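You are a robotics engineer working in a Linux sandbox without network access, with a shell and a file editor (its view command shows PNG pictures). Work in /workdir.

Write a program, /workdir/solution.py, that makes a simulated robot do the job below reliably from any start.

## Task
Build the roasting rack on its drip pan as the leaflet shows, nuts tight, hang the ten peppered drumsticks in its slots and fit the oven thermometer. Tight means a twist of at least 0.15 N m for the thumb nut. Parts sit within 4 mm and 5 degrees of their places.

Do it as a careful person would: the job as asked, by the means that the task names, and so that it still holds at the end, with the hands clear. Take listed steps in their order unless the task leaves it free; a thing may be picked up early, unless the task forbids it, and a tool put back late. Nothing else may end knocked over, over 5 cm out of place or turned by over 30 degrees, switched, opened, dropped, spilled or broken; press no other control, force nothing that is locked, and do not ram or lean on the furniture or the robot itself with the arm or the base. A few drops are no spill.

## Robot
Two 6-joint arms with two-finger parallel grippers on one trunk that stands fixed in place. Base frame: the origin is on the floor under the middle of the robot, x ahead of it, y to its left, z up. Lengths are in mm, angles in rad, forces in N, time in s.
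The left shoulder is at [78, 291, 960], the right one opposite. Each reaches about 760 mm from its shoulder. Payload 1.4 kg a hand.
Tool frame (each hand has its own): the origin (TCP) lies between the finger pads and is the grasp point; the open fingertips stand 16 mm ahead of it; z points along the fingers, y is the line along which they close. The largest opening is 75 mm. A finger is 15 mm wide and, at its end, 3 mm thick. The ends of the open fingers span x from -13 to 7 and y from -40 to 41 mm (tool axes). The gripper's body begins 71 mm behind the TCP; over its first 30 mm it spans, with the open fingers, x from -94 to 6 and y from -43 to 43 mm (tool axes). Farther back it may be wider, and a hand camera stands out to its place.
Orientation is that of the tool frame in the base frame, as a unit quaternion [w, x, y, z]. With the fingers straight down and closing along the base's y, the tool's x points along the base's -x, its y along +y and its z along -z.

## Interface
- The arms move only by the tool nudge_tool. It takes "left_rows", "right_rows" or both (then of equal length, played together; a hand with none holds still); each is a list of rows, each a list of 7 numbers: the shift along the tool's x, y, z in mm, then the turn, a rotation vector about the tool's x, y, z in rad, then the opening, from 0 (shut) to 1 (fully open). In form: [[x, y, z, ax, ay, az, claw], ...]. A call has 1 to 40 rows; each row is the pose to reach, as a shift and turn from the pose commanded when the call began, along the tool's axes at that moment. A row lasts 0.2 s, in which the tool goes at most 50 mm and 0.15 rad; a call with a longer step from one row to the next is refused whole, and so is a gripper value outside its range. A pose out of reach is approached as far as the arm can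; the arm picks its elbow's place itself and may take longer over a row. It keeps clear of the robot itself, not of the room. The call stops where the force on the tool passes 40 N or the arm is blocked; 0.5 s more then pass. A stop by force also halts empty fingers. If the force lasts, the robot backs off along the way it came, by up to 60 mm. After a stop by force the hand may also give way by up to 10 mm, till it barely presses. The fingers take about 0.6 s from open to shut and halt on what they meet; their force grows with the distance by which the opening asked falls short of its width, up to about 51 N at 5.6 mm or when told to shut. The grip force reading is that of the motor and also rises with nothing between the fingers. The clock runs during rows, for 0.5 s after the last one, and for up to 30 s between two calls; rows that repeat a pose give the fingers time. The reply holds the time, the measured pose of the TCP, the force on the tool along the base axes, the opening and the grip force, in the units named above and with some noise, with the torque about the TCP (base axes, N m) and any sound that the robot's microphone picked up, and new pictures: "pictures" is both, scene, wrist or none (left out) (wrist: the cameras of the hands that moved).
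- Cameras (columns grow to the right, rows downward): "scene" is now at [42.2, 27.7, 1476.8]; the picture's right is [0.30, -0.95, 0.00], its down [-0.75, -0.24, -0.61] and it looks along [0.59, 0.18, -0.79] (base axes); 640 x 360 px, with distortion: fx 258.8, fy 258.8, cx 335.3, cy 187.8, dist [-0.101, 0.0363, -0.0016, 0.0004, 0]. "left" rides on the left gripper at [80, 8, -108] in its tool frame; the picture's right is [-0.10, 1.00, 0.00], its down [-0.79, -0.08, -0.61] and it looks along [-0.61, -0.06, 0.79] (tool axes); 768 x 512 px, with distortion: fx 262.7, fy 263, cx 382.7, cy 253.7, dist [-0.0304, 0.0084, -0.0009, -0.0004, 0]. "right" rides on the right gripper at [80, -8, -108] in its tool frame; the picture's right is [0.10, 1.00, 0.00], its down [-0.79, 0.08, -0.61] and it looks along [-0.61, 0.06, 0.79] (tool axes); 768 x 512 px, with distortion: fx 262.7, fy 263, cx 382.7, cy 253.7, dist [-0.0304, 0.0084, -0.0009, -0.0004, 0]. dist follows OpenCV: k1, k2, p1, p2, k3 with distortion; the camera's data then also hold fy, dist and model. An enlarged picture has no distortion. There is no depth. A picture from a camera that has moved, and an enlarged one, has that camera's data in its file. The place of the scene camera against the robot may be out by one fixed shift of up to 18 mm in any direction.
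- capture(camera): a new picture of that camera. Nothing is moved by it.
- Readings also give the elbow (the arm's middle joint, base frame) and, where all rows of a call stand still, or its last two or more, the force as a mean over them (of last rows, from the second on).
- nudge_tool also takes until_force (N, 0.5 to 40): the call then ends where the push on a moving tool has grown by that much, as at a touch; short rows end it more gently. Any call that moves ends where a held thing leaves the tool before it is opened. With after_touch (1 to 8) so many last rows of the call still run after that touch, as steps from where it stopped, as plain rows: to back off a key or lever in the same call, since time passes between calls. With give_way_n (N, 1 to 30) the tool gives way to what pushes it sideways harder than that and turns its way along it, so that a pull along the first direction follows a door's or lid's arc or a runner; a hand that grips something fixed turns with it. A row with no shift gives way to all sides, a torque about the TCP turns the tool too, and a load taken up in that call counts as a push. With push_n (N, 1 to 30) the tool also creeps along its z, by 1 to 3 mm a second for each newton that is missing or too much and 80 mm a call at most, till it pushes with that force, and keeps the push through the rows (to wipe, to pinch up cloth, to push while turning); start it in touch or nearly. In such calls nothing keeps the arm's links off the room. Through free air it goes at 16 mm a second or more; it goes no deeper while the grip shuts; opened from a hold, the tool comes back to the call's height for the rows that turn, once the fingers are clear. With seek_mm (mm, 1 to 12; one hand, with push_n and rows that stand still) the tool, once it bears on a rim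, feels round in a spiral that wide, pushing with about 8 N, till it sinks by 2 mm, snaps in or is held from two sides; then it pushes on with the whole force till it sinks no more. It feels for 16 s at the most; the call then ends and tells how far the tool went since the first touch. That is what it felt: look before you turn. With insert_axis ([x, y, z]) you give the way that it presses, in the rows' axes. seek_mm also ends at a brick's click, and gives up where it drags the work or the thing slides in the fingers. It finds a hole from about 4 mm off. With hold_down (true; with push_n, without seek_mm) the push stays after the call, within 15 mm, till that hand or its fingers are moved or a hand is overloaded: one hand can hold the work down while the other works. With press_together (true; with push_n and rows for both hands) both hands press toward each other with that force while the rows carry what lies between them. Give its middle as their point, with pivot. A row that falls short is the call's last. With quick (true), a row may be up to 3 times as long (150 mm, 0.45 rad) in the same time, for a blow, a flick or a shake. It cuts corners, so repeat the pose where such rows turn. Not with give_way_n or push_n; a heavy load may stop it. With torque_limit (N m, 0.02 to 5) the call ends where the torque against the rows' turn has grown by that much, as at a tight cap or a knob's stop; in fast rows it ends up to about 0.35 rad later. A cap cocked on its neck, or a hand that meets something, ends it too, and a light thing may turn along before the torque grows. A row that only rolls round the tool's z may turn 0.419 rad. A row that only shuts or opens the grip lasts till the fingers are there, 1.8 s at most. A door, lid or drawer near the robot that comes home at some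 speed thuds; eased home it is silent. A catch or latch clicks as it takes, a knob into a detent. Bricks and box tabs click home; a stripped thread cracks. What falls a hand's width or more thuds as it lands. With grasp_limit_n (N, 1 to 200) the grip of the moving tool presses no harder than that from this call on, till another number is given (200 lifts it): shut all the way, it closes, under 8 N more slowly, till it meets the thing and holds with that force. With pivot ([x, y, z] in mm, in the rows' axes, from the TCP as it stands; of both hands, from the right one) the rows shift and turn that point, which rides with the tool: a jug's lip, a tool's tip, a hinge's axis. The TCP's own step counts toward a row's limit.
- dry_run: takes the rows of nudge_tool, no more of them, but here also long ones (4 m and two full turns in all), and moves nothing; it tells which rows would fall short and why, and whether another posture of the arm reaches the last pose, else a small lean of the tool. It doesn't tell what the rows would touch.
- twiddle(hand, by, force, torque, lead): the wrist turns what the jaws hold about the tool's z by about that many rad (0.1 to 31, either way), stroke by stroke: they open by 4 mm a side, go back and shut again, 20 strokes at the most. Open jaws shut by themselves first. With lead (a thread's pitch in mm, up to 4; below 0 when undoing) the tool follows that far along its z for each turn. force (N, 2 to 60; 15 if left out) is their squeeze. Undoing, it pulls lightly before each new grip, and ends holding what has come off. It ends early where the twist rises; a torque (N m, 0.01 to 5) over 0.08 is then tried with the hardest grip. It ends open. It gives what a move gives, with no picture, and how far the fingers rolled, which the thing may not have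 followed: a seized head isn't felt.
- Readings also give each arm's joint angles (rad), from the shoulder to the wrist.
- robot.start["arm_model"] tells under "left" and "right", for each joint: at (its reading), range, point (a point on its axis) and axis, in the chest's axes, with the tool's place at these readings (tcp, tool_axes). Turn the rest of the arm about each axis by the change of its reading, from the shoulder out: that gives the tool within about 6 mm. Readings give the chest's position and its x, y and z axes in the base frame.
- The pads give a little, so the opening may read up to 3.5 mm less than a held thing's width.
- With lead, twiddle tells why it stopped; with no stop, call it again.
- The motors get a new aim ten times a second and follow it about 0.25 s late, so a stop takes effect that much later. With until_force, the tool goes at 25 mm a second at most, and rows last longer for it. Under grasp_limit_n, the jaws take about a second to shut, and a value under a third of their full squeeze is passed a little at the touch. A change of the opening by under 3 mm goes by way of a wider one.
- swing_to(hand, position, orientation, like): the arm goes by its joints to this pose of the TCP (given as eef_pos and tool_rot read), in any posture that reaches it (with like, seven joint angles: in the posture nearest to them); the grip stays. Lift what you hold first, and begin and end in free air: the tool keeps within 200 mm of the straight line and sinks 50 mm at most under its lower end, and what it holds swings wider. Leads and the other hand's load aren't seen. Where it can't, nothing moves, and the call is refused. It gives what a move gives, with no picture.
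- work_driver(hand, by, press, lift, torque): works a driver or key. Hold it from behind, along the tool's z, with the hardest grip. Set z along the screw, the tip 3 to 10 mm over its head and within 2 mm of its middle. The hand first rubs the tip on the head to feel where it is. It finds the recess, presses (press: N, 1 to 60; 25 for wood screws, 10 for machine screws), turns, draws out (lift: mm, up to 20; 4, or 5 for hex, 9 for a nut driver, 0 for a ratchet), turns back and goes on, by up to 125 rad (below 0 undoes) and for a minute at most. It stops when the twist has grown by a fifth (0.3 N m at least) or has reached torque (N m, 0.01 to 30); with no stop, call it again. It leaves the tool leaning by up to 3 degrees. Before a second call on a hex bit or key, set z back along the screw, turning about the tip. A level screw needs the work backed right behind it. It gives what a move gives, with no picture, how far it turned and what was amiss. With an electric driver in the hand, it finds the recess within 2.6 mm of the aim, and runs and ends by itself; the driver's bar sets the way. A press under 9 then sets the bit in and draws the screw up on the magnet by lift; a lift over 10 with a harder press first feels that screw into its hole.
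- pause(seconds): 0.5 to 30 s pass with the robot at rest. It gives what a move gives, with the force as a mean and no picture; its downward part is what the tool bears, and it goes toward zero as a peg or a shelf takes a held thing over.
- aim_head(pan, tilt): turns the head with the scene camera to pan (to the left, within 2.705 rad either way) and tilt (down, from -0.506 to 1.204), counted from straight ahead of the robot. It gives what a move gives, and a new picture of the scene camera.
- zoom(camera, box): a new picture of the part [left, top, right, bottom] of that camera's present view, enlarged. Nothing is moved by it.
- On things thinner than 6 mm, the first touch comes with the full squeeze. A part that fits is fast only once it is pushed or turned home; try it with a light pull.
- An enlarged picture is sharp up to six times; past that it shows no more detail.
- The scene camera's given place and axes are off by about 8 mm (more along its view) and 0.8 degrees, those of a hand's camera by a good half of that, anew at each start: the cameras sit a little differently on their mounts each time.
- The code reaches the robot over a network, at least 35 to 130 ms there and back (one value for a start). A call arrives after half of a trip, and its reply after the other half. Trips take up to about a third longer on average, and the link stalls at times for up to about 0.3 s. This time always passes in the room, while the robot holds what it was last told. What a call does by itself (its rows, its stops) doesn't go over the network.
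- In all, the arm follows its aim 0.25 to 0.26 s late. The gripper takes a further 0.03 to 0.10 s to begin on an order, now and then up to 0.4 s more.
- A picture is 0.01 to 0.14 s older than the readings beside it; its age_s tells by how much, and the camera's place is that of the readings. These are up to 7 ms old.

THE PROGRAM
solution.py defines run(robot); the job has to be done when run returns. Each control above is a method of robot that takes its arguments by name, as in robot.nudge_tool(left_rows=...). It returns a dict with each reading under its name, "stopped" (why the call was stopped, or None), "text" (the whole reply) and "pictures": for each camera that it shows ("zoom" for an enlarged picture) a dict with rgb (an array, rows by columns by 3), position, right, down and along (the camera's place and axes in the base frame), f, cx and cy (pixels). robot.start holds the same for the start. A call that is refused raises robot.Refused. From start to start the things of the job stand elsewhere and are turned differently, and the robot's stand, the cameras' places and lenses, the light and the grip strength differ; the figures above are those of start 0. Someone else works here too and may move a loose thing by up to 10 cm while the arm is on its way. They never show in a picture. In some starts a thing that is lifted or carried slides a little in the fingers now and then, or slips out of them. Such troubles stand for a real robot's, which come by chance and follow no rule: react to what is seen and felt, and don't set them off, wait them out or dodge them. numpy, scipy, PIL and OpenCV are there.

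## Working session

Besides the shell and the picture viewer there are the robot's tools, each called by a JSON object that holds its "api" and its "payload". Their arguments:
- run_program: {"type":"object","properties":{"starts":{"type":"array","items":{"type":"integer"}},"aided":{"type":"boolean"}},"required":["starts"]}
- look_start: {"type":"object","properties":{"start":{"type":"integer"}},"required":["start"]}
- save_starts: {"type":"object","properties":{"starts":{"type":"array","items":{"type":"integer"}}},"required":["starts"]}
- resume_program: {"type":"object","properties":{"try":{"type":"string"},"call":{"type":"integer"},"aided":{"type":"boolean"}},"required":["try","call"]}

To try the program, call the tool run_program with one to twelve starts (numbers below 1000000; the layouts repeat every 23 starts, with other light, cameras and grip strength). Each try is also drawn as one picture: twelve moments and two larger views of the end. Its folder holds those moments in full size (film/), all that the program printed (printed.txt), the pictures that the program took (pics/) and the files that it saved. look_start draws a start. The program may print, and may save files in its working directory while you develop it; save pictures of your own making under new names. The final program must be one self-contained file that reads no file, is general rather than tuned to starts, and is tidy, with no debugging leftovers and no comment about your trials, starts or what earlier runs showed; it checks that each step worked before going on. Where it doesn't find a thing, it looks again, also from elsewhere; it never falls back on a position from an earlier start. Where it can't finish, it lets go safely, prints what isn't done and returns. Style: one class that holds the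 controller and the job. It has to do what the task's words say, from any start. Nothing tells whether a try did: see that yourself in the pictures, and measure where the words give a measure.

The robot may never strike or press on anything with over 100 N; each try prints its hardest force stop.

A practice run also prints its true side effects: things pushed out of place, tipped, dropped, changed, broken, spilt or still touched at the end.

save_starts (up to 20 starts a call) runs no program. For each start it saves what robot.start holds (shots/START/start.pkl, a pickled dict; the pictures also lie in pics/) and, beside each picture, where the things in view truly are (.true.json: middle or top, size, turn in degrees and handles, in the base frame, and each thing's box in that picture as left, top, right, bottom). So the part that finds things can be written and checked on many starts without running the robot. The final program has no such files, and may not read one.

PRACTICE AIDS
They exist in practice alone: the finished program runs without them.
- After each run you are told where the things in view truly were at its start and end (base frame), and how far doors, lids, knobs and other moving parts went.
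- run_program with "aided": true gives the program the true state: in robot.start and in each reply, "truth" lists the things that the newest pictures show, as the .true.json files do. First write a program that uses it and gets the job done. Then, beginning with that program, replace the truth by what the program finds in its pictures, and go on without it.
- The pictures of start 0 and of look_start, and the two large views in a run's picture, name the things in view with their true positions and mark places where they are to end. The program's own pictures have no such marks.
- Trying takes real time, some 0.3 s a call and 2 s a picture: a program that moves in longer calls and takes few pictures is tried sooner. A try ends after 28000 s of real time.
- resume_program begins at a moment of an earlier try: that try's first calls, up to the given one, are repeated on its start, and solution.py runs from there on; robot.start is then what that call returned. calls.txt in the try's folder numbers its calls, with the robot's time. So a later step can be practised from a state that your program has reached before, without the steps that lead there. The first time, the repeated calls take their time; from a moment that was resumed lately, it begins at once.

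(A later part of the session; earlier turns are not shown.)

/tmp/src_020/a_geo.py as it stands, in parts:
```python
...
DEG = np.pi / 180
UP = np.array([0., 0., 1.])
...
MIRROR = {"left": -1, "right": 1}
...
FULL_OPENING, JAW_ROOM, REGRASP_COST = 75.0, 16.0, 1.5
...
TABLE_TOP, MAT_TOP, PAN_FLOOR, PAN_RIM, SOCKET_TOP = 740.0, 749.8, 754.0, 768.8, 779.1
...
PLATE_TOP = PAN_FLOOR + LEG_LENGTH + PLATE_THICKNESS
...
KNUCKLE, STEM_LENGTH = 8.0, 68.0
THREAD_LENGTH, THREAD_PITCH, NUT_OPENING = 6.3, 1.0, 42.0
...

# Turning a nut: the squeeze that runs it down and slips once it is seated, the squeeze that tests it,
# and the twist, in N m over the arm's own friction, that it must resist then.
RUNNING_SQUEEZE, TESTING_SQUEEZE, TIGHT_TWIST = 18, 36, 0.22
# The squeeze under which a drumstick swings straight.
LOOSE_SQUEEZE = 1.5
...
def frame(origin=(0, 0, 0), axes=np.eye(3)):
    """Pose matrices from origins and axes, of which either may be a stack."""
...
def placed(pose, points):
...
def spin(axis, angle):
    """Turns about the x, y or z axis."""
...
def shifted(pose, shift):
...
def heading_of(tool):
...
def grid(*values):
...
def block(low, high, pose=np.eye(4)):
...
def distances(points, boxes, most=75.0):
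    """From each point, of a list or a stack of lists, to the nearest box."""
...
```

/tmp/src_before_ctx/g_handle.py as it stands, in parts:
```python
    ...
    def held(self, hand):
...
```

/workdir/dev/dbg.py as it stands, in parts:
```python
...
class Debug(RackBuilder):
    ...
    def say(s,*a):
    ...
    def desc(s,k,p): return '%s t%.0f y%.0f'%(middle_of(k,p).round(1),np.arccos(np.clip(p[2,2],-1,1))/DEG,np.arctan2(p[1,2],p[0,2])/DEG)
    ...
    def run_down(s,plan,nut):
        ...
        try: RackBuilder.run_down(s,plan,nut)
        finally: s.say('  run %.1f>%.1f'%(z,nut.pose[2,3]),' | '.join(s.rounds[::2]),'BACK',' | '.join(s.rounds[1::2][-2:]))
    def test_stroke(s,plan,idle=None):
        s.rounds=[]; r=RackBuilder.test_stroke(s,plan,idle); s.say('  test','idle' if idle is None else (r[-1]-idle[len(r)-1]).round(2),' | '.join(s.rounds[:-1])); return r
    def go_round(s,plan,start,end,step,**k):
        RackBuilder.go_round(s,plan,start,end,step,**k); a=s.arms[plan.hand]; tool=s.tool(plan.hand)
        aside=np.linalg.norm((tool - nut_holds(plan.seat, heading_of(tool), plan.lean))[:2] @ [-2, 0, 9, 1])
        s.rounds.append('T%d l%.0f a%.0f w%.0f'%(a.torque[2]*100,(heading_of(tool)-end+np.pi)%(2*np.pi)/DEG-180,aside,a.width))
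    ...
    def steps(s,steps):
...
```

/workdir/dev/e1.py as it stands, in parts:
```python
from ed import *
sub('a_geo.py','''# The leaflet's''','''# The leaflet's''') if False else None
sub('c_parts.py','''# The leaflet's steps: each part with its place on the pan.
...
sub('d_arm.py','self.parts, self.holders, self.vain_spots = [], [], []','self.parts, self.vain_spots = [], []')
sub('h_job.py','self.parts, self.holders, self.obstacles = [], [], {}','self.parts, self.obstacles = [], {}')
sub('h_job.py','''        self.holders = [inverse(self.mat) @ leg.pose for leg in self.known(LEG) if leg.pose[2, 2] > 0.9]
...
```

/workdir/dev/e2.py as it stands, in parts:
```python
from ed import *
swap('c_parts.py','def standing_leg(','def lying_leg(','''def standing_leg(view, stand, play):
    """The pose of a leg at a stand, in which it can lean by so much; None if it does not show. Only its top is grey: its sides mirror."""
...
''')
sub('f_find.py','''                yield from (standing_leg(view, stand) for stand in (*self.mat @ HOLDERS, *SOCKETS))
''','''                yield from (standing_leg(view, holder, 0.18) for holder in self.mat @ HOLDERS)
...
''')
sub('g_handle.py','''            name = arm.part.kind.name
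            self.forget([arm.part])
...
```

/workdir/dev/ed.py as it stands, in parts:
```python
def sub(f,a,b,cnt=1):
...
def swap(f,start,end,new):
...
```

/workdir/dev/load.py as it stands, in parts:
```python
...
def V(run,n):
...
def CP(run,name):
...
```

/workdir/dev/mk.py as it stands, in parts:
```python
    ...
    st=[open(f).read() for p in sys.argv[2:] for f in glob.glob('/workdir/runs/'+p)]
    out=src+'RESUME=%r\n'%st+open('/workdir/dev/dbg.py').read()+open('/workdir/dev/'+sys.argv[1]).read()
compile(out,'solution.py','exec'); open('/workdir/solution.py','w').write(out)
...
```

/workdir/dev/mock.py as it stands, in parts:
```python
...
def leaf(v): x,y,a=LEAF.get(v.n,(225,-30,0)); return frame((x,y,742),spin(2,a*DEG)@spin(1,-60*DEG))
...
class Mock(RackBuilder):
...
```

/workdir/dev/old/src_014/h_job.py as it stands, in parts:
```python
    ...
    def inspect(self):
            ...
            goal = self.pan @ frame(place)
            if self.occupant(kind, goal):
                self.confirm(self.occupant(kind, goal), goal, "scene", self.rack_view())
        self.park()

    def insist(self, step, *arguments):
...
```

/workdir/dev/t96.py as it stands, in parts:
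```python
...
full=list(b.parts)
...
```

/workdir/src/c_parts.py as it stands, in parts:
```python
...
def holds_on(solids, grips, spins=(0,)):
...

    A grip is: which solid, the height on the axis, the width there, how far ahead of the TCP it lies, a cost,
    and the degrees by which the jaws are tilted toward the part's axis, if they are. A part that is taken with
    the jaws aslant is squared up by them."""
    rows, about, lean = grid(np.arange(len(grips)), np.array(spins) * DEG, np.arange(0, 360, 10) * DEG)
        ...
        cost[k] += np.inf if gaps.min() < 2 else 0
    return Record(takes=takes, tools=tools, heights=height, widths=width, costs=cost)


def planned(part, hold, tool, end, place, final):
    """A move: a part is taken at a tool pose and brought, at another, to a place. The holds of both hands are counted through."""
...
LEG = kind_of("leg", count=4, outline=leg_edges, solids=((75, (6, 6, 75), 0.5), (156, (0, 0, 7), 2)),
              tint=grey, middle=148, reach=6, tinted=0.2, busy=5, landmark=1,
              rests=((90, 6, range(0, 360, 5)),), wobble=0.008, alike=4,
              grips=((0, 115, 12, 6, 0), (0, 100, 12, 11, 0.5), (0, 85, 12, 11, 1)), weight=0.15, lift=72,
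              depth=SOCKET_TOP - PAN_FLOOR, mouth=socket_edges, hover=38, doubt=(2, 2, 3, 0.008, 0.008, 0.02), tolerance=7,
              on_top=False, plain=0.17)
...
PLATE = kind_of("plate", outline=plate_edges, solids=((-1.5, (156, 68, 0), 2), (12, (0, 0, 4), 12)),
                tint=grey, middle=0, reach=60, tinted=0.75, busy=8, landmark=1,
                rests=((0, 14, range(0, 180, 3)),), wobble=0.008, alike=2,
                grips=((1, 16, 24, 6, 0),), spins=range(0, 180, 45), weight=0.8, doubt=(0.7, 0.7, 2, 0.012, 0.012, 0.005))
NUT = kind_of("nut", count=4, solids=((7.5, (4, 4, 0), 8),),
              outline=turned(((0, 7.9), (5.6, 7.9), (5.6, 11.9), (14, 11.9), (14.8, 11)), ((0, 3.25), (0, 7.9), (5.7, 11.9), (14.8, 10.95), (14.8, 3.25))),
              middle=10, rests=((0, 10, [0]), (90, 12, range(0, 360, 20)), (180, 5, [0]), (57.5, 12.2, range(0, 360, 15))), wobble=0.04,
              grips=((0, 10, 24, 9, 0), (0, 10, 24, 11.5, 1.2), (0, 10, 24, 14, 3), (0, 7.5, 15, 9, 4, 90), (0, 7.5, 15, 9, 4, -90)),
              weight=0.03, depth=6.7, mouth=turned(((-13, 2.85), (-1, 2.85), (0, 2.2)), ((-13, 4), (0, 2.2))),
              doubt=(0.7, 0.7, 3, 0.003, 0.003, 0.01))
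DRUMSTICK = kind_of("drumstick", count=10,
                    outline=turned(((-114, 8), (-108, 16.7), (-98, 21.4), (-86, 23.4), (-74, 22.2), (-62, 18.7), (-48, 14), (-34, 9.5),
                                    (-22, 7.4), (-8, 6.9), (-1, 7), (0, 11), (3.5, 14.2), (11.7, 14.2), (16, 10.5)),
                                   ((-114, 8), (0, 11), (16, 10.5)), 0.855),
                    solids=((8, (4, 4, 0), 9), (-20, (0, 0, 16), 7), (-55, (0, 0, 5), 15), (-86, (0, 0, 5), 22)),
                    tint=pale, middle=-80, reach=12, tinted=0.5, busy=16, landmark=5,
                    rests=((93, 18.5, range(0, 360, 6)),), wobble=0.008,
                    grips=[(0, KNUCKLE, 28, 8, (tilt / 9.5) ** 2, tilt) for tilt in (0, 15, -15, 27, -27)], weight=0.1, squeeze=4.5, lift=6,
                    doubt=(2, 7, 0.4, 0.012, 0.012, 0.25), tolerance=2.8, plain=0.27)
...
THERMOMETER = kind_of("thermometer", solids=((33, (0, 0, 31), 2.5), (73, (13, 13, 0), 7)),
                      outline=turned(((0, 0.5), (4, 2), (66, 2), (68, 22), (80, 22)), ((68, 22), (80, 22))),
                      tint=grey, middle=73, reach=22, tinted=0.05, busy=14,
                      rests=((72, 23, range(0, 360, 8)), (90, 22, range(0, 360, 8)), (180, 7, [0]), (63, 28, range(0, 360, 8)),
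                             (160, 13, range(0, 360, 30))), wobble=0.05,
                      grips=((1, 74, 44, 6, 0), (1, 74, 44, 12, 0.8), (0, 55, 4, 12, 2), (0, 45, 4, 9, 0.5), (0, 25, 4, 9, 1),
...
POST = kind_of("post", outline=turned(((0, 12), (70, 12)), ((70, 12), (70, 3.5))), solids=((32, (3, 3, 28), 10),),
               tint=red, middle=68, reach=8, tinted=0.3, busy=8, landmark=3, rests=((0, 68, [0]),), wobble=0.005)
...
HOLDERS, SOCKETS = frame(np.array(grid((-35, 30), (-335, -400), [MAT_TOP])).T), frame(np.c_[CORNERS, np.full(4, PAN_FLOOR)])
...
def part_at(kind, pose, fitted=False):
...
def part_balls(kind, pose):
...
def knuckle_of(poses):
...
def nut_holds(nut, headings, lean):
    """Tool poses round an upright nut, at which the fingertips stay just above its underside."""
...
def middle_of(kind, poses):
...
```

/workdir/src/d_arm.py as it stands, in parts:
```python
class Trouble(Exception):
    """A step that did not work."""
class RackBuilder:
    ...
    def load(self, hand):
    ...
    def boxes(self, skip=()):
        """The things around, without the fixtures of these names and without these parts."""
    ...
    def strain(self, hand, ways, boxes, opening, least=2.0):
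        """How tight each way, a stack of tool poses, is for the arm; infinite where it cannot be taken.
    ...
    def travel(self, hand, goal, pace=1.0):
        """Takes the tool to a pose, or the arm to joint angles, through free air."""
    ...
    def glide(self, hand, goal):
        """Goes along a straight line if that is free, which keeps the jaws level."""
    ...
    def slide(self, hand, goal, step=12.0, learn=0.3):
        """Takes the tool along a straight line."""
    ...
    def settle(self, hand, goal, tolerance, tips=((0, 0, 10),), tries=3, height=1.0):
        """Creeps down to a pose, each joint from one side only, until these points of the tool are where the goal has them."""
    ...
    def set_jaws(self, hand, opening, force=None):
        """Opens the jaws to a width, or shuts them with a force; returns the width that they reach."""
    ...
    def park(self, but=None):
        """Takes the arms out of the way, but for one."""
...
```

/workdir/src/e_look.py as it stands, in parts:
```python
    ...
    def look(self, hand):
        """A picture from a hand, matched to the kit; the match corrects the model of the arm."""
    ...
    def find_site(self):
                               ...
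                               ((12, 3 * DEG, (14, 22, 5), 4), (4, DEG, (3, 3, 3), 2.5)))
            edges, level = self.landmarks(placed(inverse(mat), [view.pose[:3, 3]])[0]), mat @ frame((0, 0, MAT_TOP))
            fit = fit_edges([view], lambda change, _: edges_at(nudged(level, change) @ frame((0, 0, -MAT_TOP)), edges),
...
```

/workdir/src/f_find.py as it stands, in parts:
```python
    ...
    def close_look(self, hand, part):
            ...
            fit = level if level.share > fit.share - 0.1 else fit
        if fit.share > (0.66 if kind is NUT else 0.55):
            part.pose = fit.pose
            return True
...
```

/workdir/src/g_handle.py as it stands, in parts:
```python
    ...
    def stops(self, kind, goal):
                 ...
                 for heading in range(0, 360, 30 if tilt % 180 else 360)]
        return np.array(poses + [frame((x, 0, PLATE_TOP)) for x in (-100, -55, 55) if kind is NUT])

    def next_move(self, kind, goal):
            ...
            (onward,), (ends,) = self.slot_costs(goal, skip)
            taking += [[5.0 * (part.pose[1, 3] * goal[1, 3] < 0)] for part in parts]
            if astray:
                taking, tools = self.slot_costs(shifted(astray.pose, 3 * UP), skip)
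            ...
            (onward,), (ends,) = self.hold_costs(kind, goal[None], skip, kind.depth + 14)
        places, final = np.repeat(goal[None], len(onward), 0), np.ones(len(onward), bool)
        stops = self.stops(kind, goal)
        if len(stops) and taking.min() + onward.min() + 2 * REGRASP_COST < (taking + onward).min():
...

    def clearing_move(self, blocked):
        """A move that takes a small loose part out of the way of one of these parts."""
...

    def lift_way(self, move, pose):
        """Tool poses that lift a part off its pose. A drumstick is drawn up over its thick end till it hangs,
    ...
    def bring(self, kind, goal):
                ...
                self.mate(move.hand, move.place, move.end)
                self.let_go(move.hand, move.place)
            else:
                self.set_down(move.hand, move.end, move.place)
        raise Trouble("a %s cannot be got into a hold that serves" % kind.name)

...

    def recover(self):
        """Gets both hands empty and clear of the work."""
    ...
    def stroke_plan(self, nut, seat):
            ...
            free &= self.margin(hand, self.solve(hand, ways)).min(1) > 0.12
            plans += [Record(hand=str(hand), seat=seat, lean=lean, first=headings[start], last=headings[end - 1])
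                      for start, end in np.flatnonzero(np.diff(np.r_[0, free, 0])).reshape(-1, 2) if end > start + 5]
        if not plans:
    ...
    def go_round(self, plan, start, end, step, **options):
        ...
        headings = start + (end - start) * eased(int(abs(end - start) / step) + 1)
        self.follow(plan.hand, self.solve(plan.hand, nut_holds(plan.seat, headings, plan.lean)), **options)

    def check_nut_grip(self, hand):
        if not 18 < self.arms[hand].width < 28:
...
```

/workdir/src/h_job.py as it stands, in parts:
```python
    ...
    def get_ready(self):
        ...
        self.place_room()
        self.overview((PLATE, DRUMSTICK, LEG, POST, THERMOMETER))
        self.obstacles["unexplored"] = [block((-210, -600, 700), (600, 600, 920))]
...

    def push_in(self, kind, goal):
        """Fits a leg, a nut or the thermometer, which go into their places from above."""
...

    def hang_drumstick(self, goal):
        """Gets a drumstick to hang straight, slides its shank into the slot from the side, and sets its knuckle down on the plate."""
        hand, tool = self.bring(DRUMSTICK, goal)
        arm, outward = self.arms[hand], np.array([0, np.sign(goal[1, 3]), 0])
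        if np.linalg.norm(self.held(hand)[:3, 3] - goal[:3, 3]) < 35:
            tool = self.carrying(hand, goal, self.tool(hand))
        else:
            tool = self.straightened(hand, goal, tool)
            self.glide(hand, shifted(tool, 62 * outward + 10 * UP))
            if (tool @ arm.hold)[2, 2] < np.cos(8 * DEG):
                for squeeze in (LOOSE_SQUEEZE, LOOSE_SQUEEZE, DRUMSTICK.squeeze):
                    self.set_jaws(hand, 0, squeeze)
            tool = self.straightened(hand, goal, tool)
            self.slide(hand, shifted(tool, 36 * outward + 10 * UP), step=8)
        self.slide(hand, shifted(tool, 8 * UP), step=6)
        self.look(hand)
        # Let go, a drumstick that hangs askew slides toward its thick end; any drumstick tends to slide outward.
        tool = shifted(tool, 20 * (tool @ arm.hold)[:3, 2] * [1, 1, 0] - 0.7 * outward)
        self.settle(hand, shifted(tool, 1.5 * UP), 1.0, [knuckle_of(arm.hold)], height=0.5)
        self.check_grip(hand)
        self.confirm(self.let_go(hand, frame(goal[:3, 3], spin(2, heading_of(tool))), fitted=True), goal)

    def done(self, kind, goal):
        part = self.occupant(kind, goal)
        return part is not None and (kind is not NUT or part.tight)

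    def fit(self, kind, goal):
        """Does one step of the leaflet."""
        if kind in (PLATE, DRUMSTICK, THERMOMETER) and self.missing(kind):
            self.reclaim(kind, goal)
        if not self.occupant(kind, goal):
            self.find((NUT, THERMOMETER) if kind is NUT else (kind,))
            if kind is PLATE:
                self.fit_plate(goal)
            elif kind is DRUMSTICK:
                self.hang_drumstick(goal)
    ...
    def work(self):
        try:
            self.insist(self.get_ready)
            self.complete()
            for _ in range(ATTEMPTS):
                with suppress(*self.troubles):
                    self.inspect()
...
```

```bash
cd /workdir/dev; cp -r ../src /tmp/src_021pre; cat > e3.py <<'E'
from ed import *
# nuts
swap('g_handle.py','    def check_nut_grip(self, hand):',None,'''    def follow_nut(self, plan, nut, angle):
        """After a stroke by this angle: counts it, and takes the middle of the strokes toward where the nut has drawn the hand."""
        if not 18 < self.arms[plan.hand].width < 28:
            raise Trouble("the fingers miss a nut")
        nut.pose = shifted(nut.pose, (0.08 - angle) / (2 * np.pi) * THREAD_PITCH * UP)
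        drawn = placed(self.tool(plan.hand), [(-2, 0, 9)])[0] - plan.seat[:3, 3]
        plan.drift = np.clip(plan.drift + 0.4 * (drawn - plan.drift) * [1, 1, 0], -4, 4)

    def swing_back(self, plan):
        here = plan.first + (heading_of(self.tool(plan.hand)) - plan.first + 1.5 * np.pi) % (2 * np.pi) - 1.5 * np.pi
        self.go_round(plan, here, plan.first, plan.step, quick=True, opening=NUT_OPENING, grasp_limit_n=200)

    def run_down(self, plan, nut):
        """Turns a nut down till it is nearly seated, in quick strokes with a grip that would slip on a seated one."""
        while True:
            angle = min(plan.first - plan.last, (nut.pose[2, 3] - PLATE_TOP - LAST_THREAD) / THREAD_PITCH * 2 * np.pi)
            if angle < 0.25:
                return
            try:
                self.go_round(plan, plan.first, plan.first - angle, plan.step, learn=0, quick=True, opening=0, grasp_limit_n=RUNNING_SQUEEZE)
            except Trouble:
                return self.swing_back(plan)
            self.follow_nut(plan, nut, angle)
            self.swing_back(plan)

    def test_stroke(self, plan, nut, idle=None):
        """A slow stroke, which gives the twist read at each of its steps.

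        Without the twists of an idle stroke it is idle itself; with them it grips, and ends once the nut resists."""
        hand, twists = plan.hand, []
        headings = np.linspace(plan.first, max(plan.last, plan.first - 1.3), 4)
        self.settle(hand, nut_holds(shifted(plan.seat, plan.drift), plan.first, plan.lean), 1.5, tries=2)
        if idle is not None:
            self.set_jaws(hand, 0, TESTING_SQUEEZE)
        for k, (start, end) in enumerate(zip(headings, headings[1:])):
            self.go_round(plan, start, end, 0.13, learn=0)
            twists.append(self.arms[hand].torque[2])
            if idle is not None and twists[k] > idle[k] + TIGHT_TWIST:
                break
        if idle is not None:
            self.follow_nut(plan, nut, plan.first - end)
        self.swing_back(plan)
        return np.array(twists)

    def tighten(self, nut, seat):
        """Runs a nut down its stud, and turns it on until, twice in a row, it resists a twist well over the one asked for."""
        plan = self.stroke_plan(nut, seat)
        hand, start = plan.hand, nut_holds(seat, plan.first, plan.lean)
        self.park(but=hand)
        self.arms[hand].opening = NUT_OPENING
        self.travel(hand, self.backed_off(start, 32))
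        self.look(hand)
        self.slide(hand, shifted(start, 6 * UP), step=8)
        idle, resisted = self.test_stroke(plan, nut), 0
        while resisted < 2 and nut.pose[2, 3] > PLATE_TOP - 2 * THREAD_PITCH:
            if not resisted:
                self.run_down(plan, nut)
            twists = self.test_stroke(plan, nut, idle)
            resisted = resisted + 1 if twists[-1] > idle[len(twists) - 1] + TIGHT_TWIST else 0
        nut.pose, nut.tight = seat, resisted == 2
        self.draw_back(hand)
        height = self.confirm(nut, seat).pose[2, 3] - PLATE_TOP
        if height > 3 or not nut.tight:
            # A nut that is still high and turns freely has not caught the thread, and is put on anew.
            nut.pose, nut.fitted, nut.tight = shifted(seat, height * UP), nut.tight or height < 4.5, False
            raise Trouble("a nut does not come tight")
''')
sub('g_handle.py','''Record(hand=str(hand), seat=seat, lean=lean, first=headings[start], last=headings[end - 1])
                      for''','''Record(hand=str(hand), seat=seat, drift=np.zeros(3), lean=lean, step=0.24 if lean else 0.4,
                             first=headings[start], last=headings[end - 1])
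                      for''')
sub('g_handle.py','nut_holds(plan.seat, headings, plan.lean)), **options)','nut_holds(shifted(plan.seat, plan.drift), headings, plan.lean)), **options)')
sub('a_geo.py','''# Turning a nut: the squeeze that runs it down and slips once it is seated, the squeeze that tests it,
# and the twist, in N m over the arm's own friction, that it must resist then.
RUNNING_SQUEEZE, TESTING_SQUEEZE, TIGHT_TWIST = 18, 36, 0.22''','''# Turning a nut: the squeeze that runs it down to the last bit of the thread, the squeeze that turns it on,
# and the twist, in N m over the arm's own friction, that it must resist then.
RUNNING_SQUEEZE, LAST_THREAD, TESTING_SQUEEZE, TIGHT_TWIST = 18, 0.62, 36, 0.22''')
sub('h_job.py','''        if kind in (PLATE, DRUMSTICK, THERMOMETER) and self.missing(kind):
''','''        if self.occupant(kind, goal):
            self.confirm(self.occupant(kind, goal), goal)
        elif kind in (PLATE, DRUMSTICK, THERMOMETER) and self.missing(kind):
''')
# drumsticks
sub('f_find.py','''        if fit.share > (0.66 if kind is NUT else 0.55):
''','''        # From very near, a drumstick's outline fits less well; that counts for little where it agrees with the record.
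        agrees = kind is DRUMSTICK and np.linalg.norm(knuckle_of(fit.pose) - knuckle_of(part.pose)) < 8
        if fit.share > (0.66 if kind is NUT else 0.38 if agrees else 0.55):
''')
swap('h_job.py','    def hang_drumstick(self, goal):','    def done(','''    def hang_drumstick(self, goal):
        """Gets a drumstick to hang straight, slides its shank into the slot from the side, and sets its knuckle down on the plate."""
        hand, tool = self.bring(DRUMSTICK, goal)
        arm, outward = self.arms[hand], np.array([0, np.sign(goal[1, 3]), 0])
        if np.linalg.norm(self.held(hand)[:3, 3] - goal[:3, 3]) < 35:
            tool = self.carrying(hand, goal, self.tool(hand))
        else:
            tool = self.straightened(hand, goal, tool)
            self.glide(hand, shifted(tool, 62 * outward + 16 * UP))
            if (tool @ arm.hold)[2, 2] < np.cos(8 * DEG):
                for squeeze in (LOOSE_SQUEEZE, LOOSE_SQUEEZE, DRUMSTICK.squeeze):
                    self.set_jaws(hand, 0, squeeze)
            tool = self.straightened(hand, goal, tool)
            if (tool @ arm.hold)[2, 2] < np.cos(14 * DEG):
                raise Trouble("a drumstick hangs askew")
            self.slide(hand, shifted(tool, 38 * outward + 16 * UP), step=8)
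        # Let go, a drumstick that hangs askew slides toward its thick end; any drumstick tends to slide outward.
        aim = shifted(tool, 20 * (tool @ arm.hold)[:3, 2] * [1, 1, 0] - 0.7 * outward)

        def miss():
            return np.linalg.norm(knuckle_of((self.tool(hand) - aim) @ arm.hold)[:2])

        for lift in (15, 19, 12, 17):
            self.slide(hand, shifted(tool, lift * UP), step=6)
            self.look(hand)
            if miss() < 11:
                self.settle(hand, shifted(aim, 1.5 * UP), 1.0, [knuckle_of(arm.hold)], height=0.5)
                self.check_grip(hand)
                if miss() < 5:
                    return self.confirm(self.let_go(hand, frame(goal[:3, 3], spin(2, heading_of(tool))), fitted=True), goal)
                self.slide(hand, shifted(self.tool(hand), 15 * UP), step=6)
            self.slide(hand, shifted(tool, 38 * outward + 18 * UP), step=8)
        raise Trouble("a drumstick does not go into its slot")

''')
sub('c_parts.py','''    and the degrees by which the jaws are tilted toward the part's axis, if they are. A part that is taken with
    the jaws aslant is squared up by them."""''','''    and the degrees by which the jaws are tilted toward the part's axis, if they are. Shut hard, jaws that are
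    aslant square the part up."""''')
sub('c_parts.py','widths=width, costs=cost)','widths=width, costs=cost, aslant=tilt % 90 != 0)')
sub('c_parts.py','(0, KNUCKLE, 28, 8, (tilt / 9.5) ** 2, tilt) for tilt in (0, 15, -15, 27, -27)]','(0, KNUCKLE, 28, 8, 2 * np.sqrt(abs(tilt)), tilt) for tilt in (0, 15, -15, 27, -27)]')
sub('g_handle.py','''            taking += [[5.0 * (part.pose[1, 3] * goal[1, 3] < 0)] for part in parts]
''','''            taking += [[20.0 * (part.pose[1, 3] * goal[1, 3] < 0)] for part in parts]
''')
sub('g_handle.py','''        places, final = np.repeat(goal[None], len(onward), 0), np.ones(len(onward), bool)
''','''        places, final = np.repeat(goal[None], len(onward), 0), ~np.tile(kind.holds.aslant & (kind is DRUMSTICK and not astray), 2)
''')
sub('g_handle.py','''                self.let_go(move.hand, move.place)
            else:''','''                self.let_go(move.hand, move.place)
            elif move.part.kind is DRUMSTICK:
                self.lay_nearer(move.hand)
            else:''')
sub('g_handle.py','''    def recover(self):''','''    def lay_nearer(self, hand):
        """Lays a drumstick that the jaws could only take aslant beside the pan, where they can take it square."""
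        arm, side = self.arms[hand], -MIRROR[hand]
        x, y = grid(np.arange(-130, 71, 20), (146, 175, 205))
        yaw = -side * np.pi / 2 - np.arctan2(arm.source[1, 2], arm.source[0, 2])
        motions = frame(np.c_[x, side * y, np.full(len(x), MAT_TOP + 14)], spin(2, yaw)) @ frame(-knuckle_of(arm.source))
        costs = self.strain(hand, motions[:, None] @ arm.lifted[::4], self.boxes(), 28 + JAW_ROOM, least=0.5) + np.hypot(x + 20, y - 146) / 60
        balls = part_balls(DRUMSTICK, arm.source)
        costs[(distances(placed(motions, balls[:, :3]), self.boxes(skip=("ground",))) - balls[:, 3]).min(1) < 12] = np.inf
        if costs.min() == np.inf:
            raise Trouble("there is no room to lay a drumstick down")
        arm.source, arm.lifted = motions[costs.argmin()] @ arm.source, motions[costs.argmin()] @ arm.lifted
        self.put_back(hand)

    def recover(self):''')
# nuts by the pan
swap('g_handle.py','    def clearing_move(self, blocked):','    def lift_way(','''    def move_aside(self, part, place):
        """A move that takes a small loose part away from a place, if there is one."""
        stops = self.stops(part.kind, place)
        if len(stops):
            (taking,), (tools,) = self.hold_costs(part.kind, part.pose[None], (part,), taking=True)
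            costs, halts = self.hold_costs(part.kind, stops)
            stop, best = divmod(np.argmin(costs + taking), len(taking))
            if costs[stop, best] + taking[best] < np.inf:
                return planned(part, best, tools[best], halts[stop, best], stops[stop], False)
        return None

    def clearing_move(self, blocked):
        """A move that takes a small loose part out of the way of one of these parts."""
        for part in blocked:
            for other in self.known(THERMOMETER) + self.known(NUT):
                near = other is not part and np.linalg.norm(middle_of(other.kind, other.pose) - part.pose[:3, 3]) < 140
                move = near and self.move_aside(other, part.pose)
                if move:
                    return move
        for part in blocked:
            self.give_up(part)
        raise Trouble("no %s is within reach" % blocked[0].kind.name)

''')
sub('g_handle.py','for x in (-100, -55, 55) if kind is NUT])','for x in (-100, -55, 55) if kind is NUT and self.plate_boxes()])')
sub('h_job.py','self.overview((PLATE, DRUMSTICK, LEG, POST, THERMOMETER))','self.overview((PLATE, DRUMSTICK, LEG, POST, THERMOMETER, NUT))')
sub('h_job.py','''    def push_in(self, kind, goal):''','''    def make_room(self):
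        """Takes nuts that lie close to the pan, where the rack would bar the way to them, to a free place."""
        for _ in range(6):
            close = [nut for nut in self.known(NUT) if distances(nut.pose[None, :3, 3], self.obstacles["pan"])[0] < 38]
            move = close and self.move_aside(close[0], SOCKETS[0] * [[0], [0], [1], [1]])
            if move and self.pick_up(move):
                self.set_down(move.hand, move.end, move.place)
        self.forget(self.known(NUT))

    def push_in(self, kind, goal):''')
sub('h_job.py','''            self.insist(self.get_ready)
''','''            self.insist(self.get_ready)
            with suppress(*self.troubles):
                self.insist(self.make_room)
''')
E
python e3.py; python names.py; cat t96.py | cut -c1-200; python - <<'E'
import pickle,numpy as np
d=pickle.load(open('/workdir/dev/nuts.pkl','rb'))
for k in sorted(d): print(k,[tuple(p[:2,3].round().astype(int).tolist()) for p in d[k]])
E
```

```text
unused local between change
unused local polygon_edges step
unused local misses at
unused local socket_edges eye
unused local socket_edges step
unused local holds_on solid
unused local part_boxes pose
unused local search tilt
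unused local search middles
unused local search_nuts near
unused local finger_boxes opening
unused local survey landmarks
unused local known kind
unused local known fitted
unused local forget parts
unused local ground on_plate
unused local slot_costs skip
unused local stops headings
unused local next_move runs
unused local lift_way change
unused local layout s
unused local layout nm
unused local desc s
unused local hl s
unused local true name
unused globals {'run'}
unused methods set()
unknown self attrs set()
from load import *
import mock
b=CP('020_start50','plate'); b.random=np.random.default_rng(0)
print(b.shoulder('left')[:3,3],b.shoulder('right')[:3,3])
full=list(b.parts)
for name,parts in (('empty',[p for p in full if p.kind not in(LEG,PLATE)]),('legs',[p for p in full if p.kind not in(PLATE,)]),('full',full)):
  for xy in ((-194,-86),(-194,0),(-190,-150),(-190,-220),(-194,100)):
    nut=part_at(NUT,posed(NUT,np.array([*xy,749.7]),np.eye(3))); b.parts=parts+[nut]
    (c,),(T,)=b.hold_costs(NUT,nut.pose[None],(nut,),taking=True)
    n=len(NUT.holds.costs); print(name,xy,np.isfinite(c).sum())
    for k in np.argsort(c)[:2]:
        h=HANDS[k//n]; j=b.solve(h,T[k])
        if np.isfinite(c[k]): print('    ',h,k%n,'%.1f'%c[k],mock.hl(T[k]),j,'robot gap',b.clearance(h,j[None],b.obstacles['robot'],40), 'off',b.clearance(h,b.solve(h,b.standing_off(h,T[k]))[None],b.b
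0 [(-152, -324), (-29, -501), (79, -402)]
1 [(136, -316), (82, -338), (-86, -493), (-18, -475)]
2 [(-33, -437), (40, -496), (-169, -464)]
3 [(-195, -353), (59, -475), (-197, -298)]
4 [(196, -353), (147, -427), (-33, -468)]
5 [(68, -303), (-142, -326), (-62, -440), (202, -373)]
6 [(-4, -497), (-66, -467), (-77, -410)]
7 [(175, -332), (-20, -487), (90, -477)]
9 [(-116, -296), (1, -498), (-74, -436), (-151, -481)]
10 [(-41, -491), (-176, -451)]
11 [(-42, -304), (-183, -309), (-106, -435)]
12 [(-108, -487), (-20, -491), (-115, -396)]
13 [(104, -312), (-66, -382), (-155, -458)]
14 [(100, -317), (198, -304), (206, -371), (-106, -441)]
16 [(79, -320), (-129, -481), (66, -460), (-2, -400)]
18 [(132, -308), (127, -441), (-121, -409)]
```

```bash
cd /workdir/dev; python - <<'E'
from ed import *
sub('h_job.py','SOCKETS[0] * [[0], [0], [1], [1]]','frame((0, 0, MAT_TOP))')
sub('/workdir/dev/dbg.py','''    def test_stroke(s,plan,idle=None):
        s.rounds=[]; r=RackBuilder.test_stroke(s,plan,idle); s.say('  test','idle' if idle is None else (r[-1]-idle[len(r)-1]).round(2),' | '.join(s.rounds[:-1])); return r''','''    def test_stroke(s,plan,nut,idle=None):
        s.rounds=[]; r=RackBuilder.test_stroke(s,plan,nut,idle); s.say('  test','idle' if idle is None else (r[-1]-idle[len(r)-1]).round(2),'z %.2f'%(nut.pose[2,3]-PLATE_TOP),'drift',plan.drift[:2],' | '.join(s.rounds[:-1])); return r
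    def lay_nearer(s,hand):
        RackBuilder.lay_nearer(s,hand); s.say('  laid at',s.desc(DRUMSTICK,s.arms[hand].source))''')
sub('/workdir/dev/dbg.py','''nut_holds(plan.seat, heading_of''','''nut_holds(shifted(plan.seat,plan.drift), heading_of''')
sub('/workdir/dev/dbg.py',"' | '.join(s.rounds[::2]),'BACK',' | '.join(s.rounds[1::2][-2:]))","len(s.rounds)//2,' | '.join(s.rounds[::2][:2]+s.rounds[::2][-5:]))")
E
cat > t98.py <<'E'
from load import *
import mock
for n,xy in ((4,(-194,-86)),(4,(-194,0)),(6,(-194,-86)),(5,(-194,60)),(12,(-194,-86)),(4,(195,-60))):
    b=mock.Mock(n,[(196,-353,0,0),(147,-427,0,0),(-33,-468,0,0),(*xy,0,0)]); print(n,xy)
    b.get_ready(); t=time.time()
    try: b.make_room()
    except Trouble as e: print(e)
    print('  cpu %.1f'%(time.time()-t))
E
OMP_NUM_THREADS=1 timeout 500 python -u t98.py
```

```text
4 (-194, -86)
   [9s] pick right nut [-194  -86  750] t0 y0 at 10.0 h165 l9 r0 -> [  60. -520.  740.] t0 h-15 l9 r0
  cpu 6.2
4 (-194, 0)
   [9s] pick right nut [-194    0  750] t0 y0 at 10.0 h165 l9 r0 -> [  60. -520.  740.] t0 h-15 l9 r0
  cpu 6.6
6 (-194, -86)
  cpu 29.3
5 (-194, 60)
   [9s] pick right nut [-194   60  750] t0 y0 at 10.0 h180 l-9 r0 -> [-120. -390.  750.] t0 h-75 l-9 r0
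no free way for the right arm
  cpu 11.5
12 (-194, -86)
   [9s] pick right nut [-194  -86  750] t0 y0 at 10.0 h14 l9 r0 -> [ -60. -520.  740.] t0 h-45 l9 r0
  cpu 11.8
4 (195, -60)
   [9s] pick left nut [195 -60 750] t0 y0 at 10.0 h0 l40 r0 -> [-120. -330.  750.] t0 h-59 l40 r0
  cpu 7.1
```

```bash
cd /workdir/dev; python - <<'E'
from ed import *
sub('h_job.py','''            if move and self.pick_up(move):
''','''            if not move:
                break
            if self.pick_up(move):
''')
E
cat t95.py | cut -c1-220; python - <<'E'
import pickle
p=pickle.load(open('/tmp/panos.pkl','rb')); print(len(p)); print([(r[-11:],n,t[:4]) for r,n,t,w in p if r.startswith(('020','019'))])
E
```

```text
from load import *
P=pickle.load(open('/tmp/panos.pkl','rb'))
b=CP('020_start63','plate'); b.mat=np.eye(4)
def desc(p): return '%s t%d y%d'%(middle_of(LEG,p).round().astype(int),np.arccos(np.clip(p[2,2],-1,1))/DEG,np.arctan2(p[1,2],p[0,2])/DEG)
for run,n,tag,w in P:
    if tag=='nut' and n%3: continue
    if len(sys.argv)>1 and tag!=sys.argv[1]: continue
    v=V(run,n); b.parts=[part_at(globals()[k.upper()],p) for k,p in v.parts if k!='leg' or tag!='' and over_pan(p[:3,3])]
    t=time.time()
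    if tag=='':
        r=[standing_leg(v,h) for h in (*HOLDERS,*SOCKETS)]; r=[p for p in r if p is not None]
    else:
        r=b.sighted(v,LEG,b.ground((-235,-615),(350,520)),4)
    print(run,n,tag,len(r),' '.join(desc(p) for p in r),'%.1fs'%(time.time()-t),flush=True)
129
[('020_start46', 16, ''), ('020_start46', 230, 'nut'), ('020_start50', 13, ''), ('020_start50', 257, 'nut'), ('020_start51', 16, ''), ('020_start51', 257, 'leg'), ('020_start51', 298, 'leg'), ('020_start51', 321, 'leg'), ('020_start51', 352, 'leg'), ('020_start51', 391, 'leg'), ('020_start51', 441, 'leg'), ('020_start51', 583, 'nut'), ('020_start53', 16, ''), ('020_start53', 214, 'nut'), ('020_start53', 532, 'nut'), ('020_start55', 13, ''), ('020_start55', 299, 'nut'), ('020_start55', 313, 'nut'), ('020_start56', 16, ''), ('020_start56', 237, 'leg'), ('020_start56', 250, 'leg'), ('020_start56', 263, 'leg'), ('020_start56', 276, 'leg'), ('020_start56', 308, 'leg'), ('020_start56', 327, 'leg'), ('020_start56', 403, 'leg'), ('020_start56', 449, 'leg'), ('020_start56', 496, 'leg'), ('020_start56', 560, 'leg'), ('020_start56', 583, 'leg'), ('020_start56', 612, 'leg'), ('020_start56', 647, 'leg'), ('020_start56', 724, 'leg'), ('020_start56', 747, 'leg'), ('020_start58', 16, ''), ('020_start58', 53, 'leg'), ('020_start58', 110, 'leg'), ('020_start58', 136, 'leg'), ('020_start58', 155, 'leg'), ('020_start58', 179, 'leg'), ('020_start58', 198, 'leg'), ('020_start58', 211, 'leg'), ('020_start62', 13, ''), ('020_start62', 242, 'nut'), ('020_start63', 19, ''), ('020_start63', 240, 'nut'), ('020_start63', 737, 'nut'), ('020_start64', 13, ''), ('020_start64', 239, 'nut'), ('020_start77', 19, ''), ('020_start77', 59, 'leg'), ('020_start77', 121, 'leg'), ('020_start77', 202, 'leg'), ('020_start77', 241, 'leg'), ('020_start77',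 304, 'nut'), ('020_start77', 865, 'nut'), ('020_start88', 19, ''), ('020_start88', 246, 'nut')]
```

```bash
cd /workdir/dev; cat > t99.py <<'E'
from load import *
import load,mock
P=pickle.load(open('/tmp/panos.pkl','rb'))
def desc(k,p): return '(%d,%d,t%d)'%(*middle_of(k,p)[:2].round(),np.arccos(np.clip(p[2,2],-1,1))/DEG)
S=search
def logged(view,kind,*a):
    r=S(view,kind,*a); logged.last=r; return r
load.search=logged
part=int(sys.argv[1])
for run,n,tag,w in [p for p in P if p[2]==''][part::2]:
    lay=int(run.split('start')[1])%23
    try: b=CP(run,'plate')
    except Exception: b=CP('020_start63','plate'); b.n=lay; b.leaflet=mock.leaf(b)
    b.mat=np.eye(4); b.random=np.random.default_rng(0); b.vain_spots=[]
    if not hasattr(b,'leaflet'): b.n=lay; b.leaflet=mock.leaf(b)
    b.obstacles['leaflet']=[block((-8, -216, -160), (305, 216, 8), b.leaflet)]
    v=V(run,n); b.parts=[part_at(globals()[k.upper()],p) for k,p in v.parts if k not in('thermometer','nut')]
    spots=b.ground((-235,-615),(350,520)); t=time.time()
    b.take_stock(v,THERMOMETER,spots); th=' '.join('%s%.2f/%.2f'%(desc(THERMOMETER,f.pose),f.score,f.share) for f in logged.last[:3])
    b.take_stock(v,NUT,spots)
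    print(run[:3],lay,'TH',[desc(THERMOMETER,p.pose) for p in b.known(THERMOMETER)],th,'NUT',' '.join(desc(NUT,p.pose) for p in b.known(NUT) if p.pose[1,3]>-285),len(b.known(NUT)),'%ds'%(time.time()-t),flush=True)
E
export OMP_NUM_THREADS=1; (timeout 560 python t99.py 0 > /tmp/o0 2>&1 & timeout 560 python t99.py 1 > /tmp/o1 2>&1; wait); sort -k2,2n /tmp/o0 /tmp/o1
```

```text
017 0 TH ['(185,-417,t162)'] (185,-417,t162)0.58/0.91 (177,-413,t161)0.57/0.92 (166,-408,t93)0.52/0.78 NUT  4 7s
020 0 TH ['(184,-416,t161)'] (184,-416,t161)0.57/0.90 (176,-412,t161)0.57/0.90 (174,-411,t93)0.50/0.78 NUT  4 6s
017 1 TH ['(202,-375,t88)'] (202,-375,t88)0.45/0.93 (269,-49,t160)0.36/0.47 (283,-6,t158)0.32/0.53 NUT  4 6s
018 2 TH ['(181,-347,t68)'] (181,-347,t68)0.54/0.76 (169,-342,t65)0.52/0.76 (179,-67,t89)0.41/0.47 NUT  4 5s
018 3 TH ['(147,-338,t63)'] (147,-338,t63)0.47/0.65 (151,-341,t69)0.45/0.72 (151,-342,t68)0.34/0.63 NUT  4 5s
017 4 TH ['(176,-253,t87)'] (176,-253,t87)0.39/0.59 (168,-250,t87)0.38/0.62 (224,68,t91)0.33/0.55 NUT (-194,-88,t0) 4 8s
020 4 TH [] (212,145,t76)0.31/0.56 (178,-252,t88)0.31/0.49 (169,-257,t86)0.30/0.51 NUT (-193,-86,t0) 4 6s
017 5 TH ['(-201,-575,t179)'] (-201,-575,t179)0.60/0.73 (-202,-572,t72)0.47/0.61 (-202,-573,t163)0.41/0.53 NUT  4 6s
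020 5 TH ['(-200,-573,t179)'] (-200,-573,t179)0.57/0.74 (-203,-567,t92)0.34/0.44 (244,124,t89)0.28/0.55 NUT  4 6s
018 6 TH ['(168,-348,t89)'] (168,-348,t89)0.43/0.89 (231,-103,t87)0.37/0.42 (-200,-27,t76)0.36/0.70 NUT  3 6s
017 7 TH ['(-83,-356,t74)'] (-83,-356,t74)0.57/0.71 (-100,-355,t90)0.36/0.50 (207,-74,t92)0.34/0.42 NUT  4 7s
020 7 TH ['(-87,-354,t90)'] (-87,-354,t90)0.56/0.89 (-82,-353,t67)0.54/0.62 (-73,-357,t84)0.42/0.57 NUT  4 7s
017 8 TH ['(180,-488,t179)'] (180,-488,t179)0.48/0.86 (176,-485,t93)0.43/0.79 (168,126,t89)0.33/0.44 NUT  3 6s
018 8 TH ['(180,-487,t179)'] (180,-487,t179)0.53/0.90 (176,-485,t94)0.43/0.78 (165,-477,t89)0.39/0.74 NUT  3 6s
020 8 TH ['(181,-487,t179)'] (181,-487,t179)0.51/0.85 (177,-485,t94)0.45/0.71 (171,-479,t161)0.36/0.65 NUT  4 5s
017 9 TH [] (295,-214,t73)0.33/0.55 (203,140,t89)0.24/0.60 (202,140,t89)0.24/0.56 NUT  4 5s
020 9 TH ['(288,-219,t153)'] (288,-219,t153)0.38/0.58 (347,-581,t63)0.24/0.41 (205,129,t89)0.13/0.75 NUT  4 6s
017 10 TH ['(290,-450,t179)'] (290,-450,t179)0.60/0.73 (272,-440,t91)0.48/0.68 (280,-444,t160)0.46/0.57 NUT  2 6s
020 10 TH ['(292,-449,t179)'] (292,-449,t179)0.62/0.82 (282,-444,t161)0.49/0.74 (280,-443,t162)0.46/0.82 NUT  2 7s
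018 11 TH ['(-195,-416,t92)'] (-195,-416,t92)0.60/0.90 (199,-155,t90)0.38/0.43 (188,-194,t89)0.37/0.48 NUT  4 5s
017 12 TH ['(-153,-282,t90)'] (-153,-282,t90)0.56/0.68 (202,96,t89)0.29/0.31 (202,143,t90)0.27/0.48 NUT  4 6s
020 12 TH ['(-152,-282,t91)'] (-152,-282,t91)0.60/0.90 (-146,-270,t88)0.38/0.63 (224,-112,t92)0.34/0.57 NUT  4 8s
018 13 TH ['(7,-534,t179)'] (7,-534,t179)0.56/0.78 (-8,-519,t59)0.46/0.70 (5,-532,t88)0.45/0.75 NUT  3 5s
018 14 TH ['(-142,-366,t69)'] (-142,-366,t69)0.53/0.74 (-187,-344,t66)0.43/0.53 (258,-188,t156)0.34/0.52 NUT  4 6s
018 15 TH ['(53,-297,t91)'] (53,-297,t91)0.64/0.80 (59,-302,t162)0.43/0.69 (46,-298,t159)0.40/0.65 NUT  4 6s
017 16 TH ['(301,-422,t88)'] (301,-422,t88)0.54/0.78 (304,-422,t63)0.50/0.82 (285,-417,t91)0.46/0.62 NUT  4 6s
020 16 TH ['(301,-421,t88)'] (301,-421,t88)0.54/0.77 (305,-420,t62)0.52/0.76 (286,-416,t92)0.50/0.67 NUT  4 7s
017 17 TH ['(182,-360,t159)'] (182,-360,t159)0.59/0.83 (173,-356,t159)0.57/0.82 (170,-355,t96)0.54/0.69 NUT  3 6s
020 17 TH ['(184,-359,t160)'] (184,-359,t160)0.65/0.88 (175,-354,t159)0.64/0.90 (173,-354,t97)0.58/0.65 NUT  4 5s
017 18 TH ['(192,-188,t91)'] (192,-188,t91)0.41/0.61 (206,-162,t85)0.39/0.54 (202,-33,t89)0.36/0.43 NUT  3 9s
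020 18 TH ['(193,-187,t92)'] (193,-187,t92)0.44/0.64 (351,234,t69)0.30/0.58 (191,-98,t58)0.30/0.57 NUT  3 6s
018 19 TH ['(170,-318,t70)'] (170,-318,t70)0.57/0.71 (156,-310,t64)0.50/0.51 (155,-312,t61)0.49/0.64 NUT  4 6s
020 19 TH ['(157,-310,t64)'] (157,-310,t64)0.59/0.63 (159,-311,t63)0.56/0.79 (171,-318,t70)0.56/0.82 NUT  4 7s
018 20 TH ['(130,-533,t179)'] (130,-533,t179)0.62/0.83 (127,-530,t92)0.50/0.72 (112,-518,t60)0.45/0.64 NUT  3 5s
018 21 TH ['(-159,-379,t89)'] (-159,-379,t89)0.53/0.89 (-159,-384,t75)0.47/0.66 (-165,-387,t61)0.32/0.56 NUT  3 7s
018 22 TH ['(135,-421,t65)'] (135,-421,t65)0.47/0.78 (135,-419,t58)0.40/0.63 (215,-181,t89)0.39/0.43 NUT  4 6s
```

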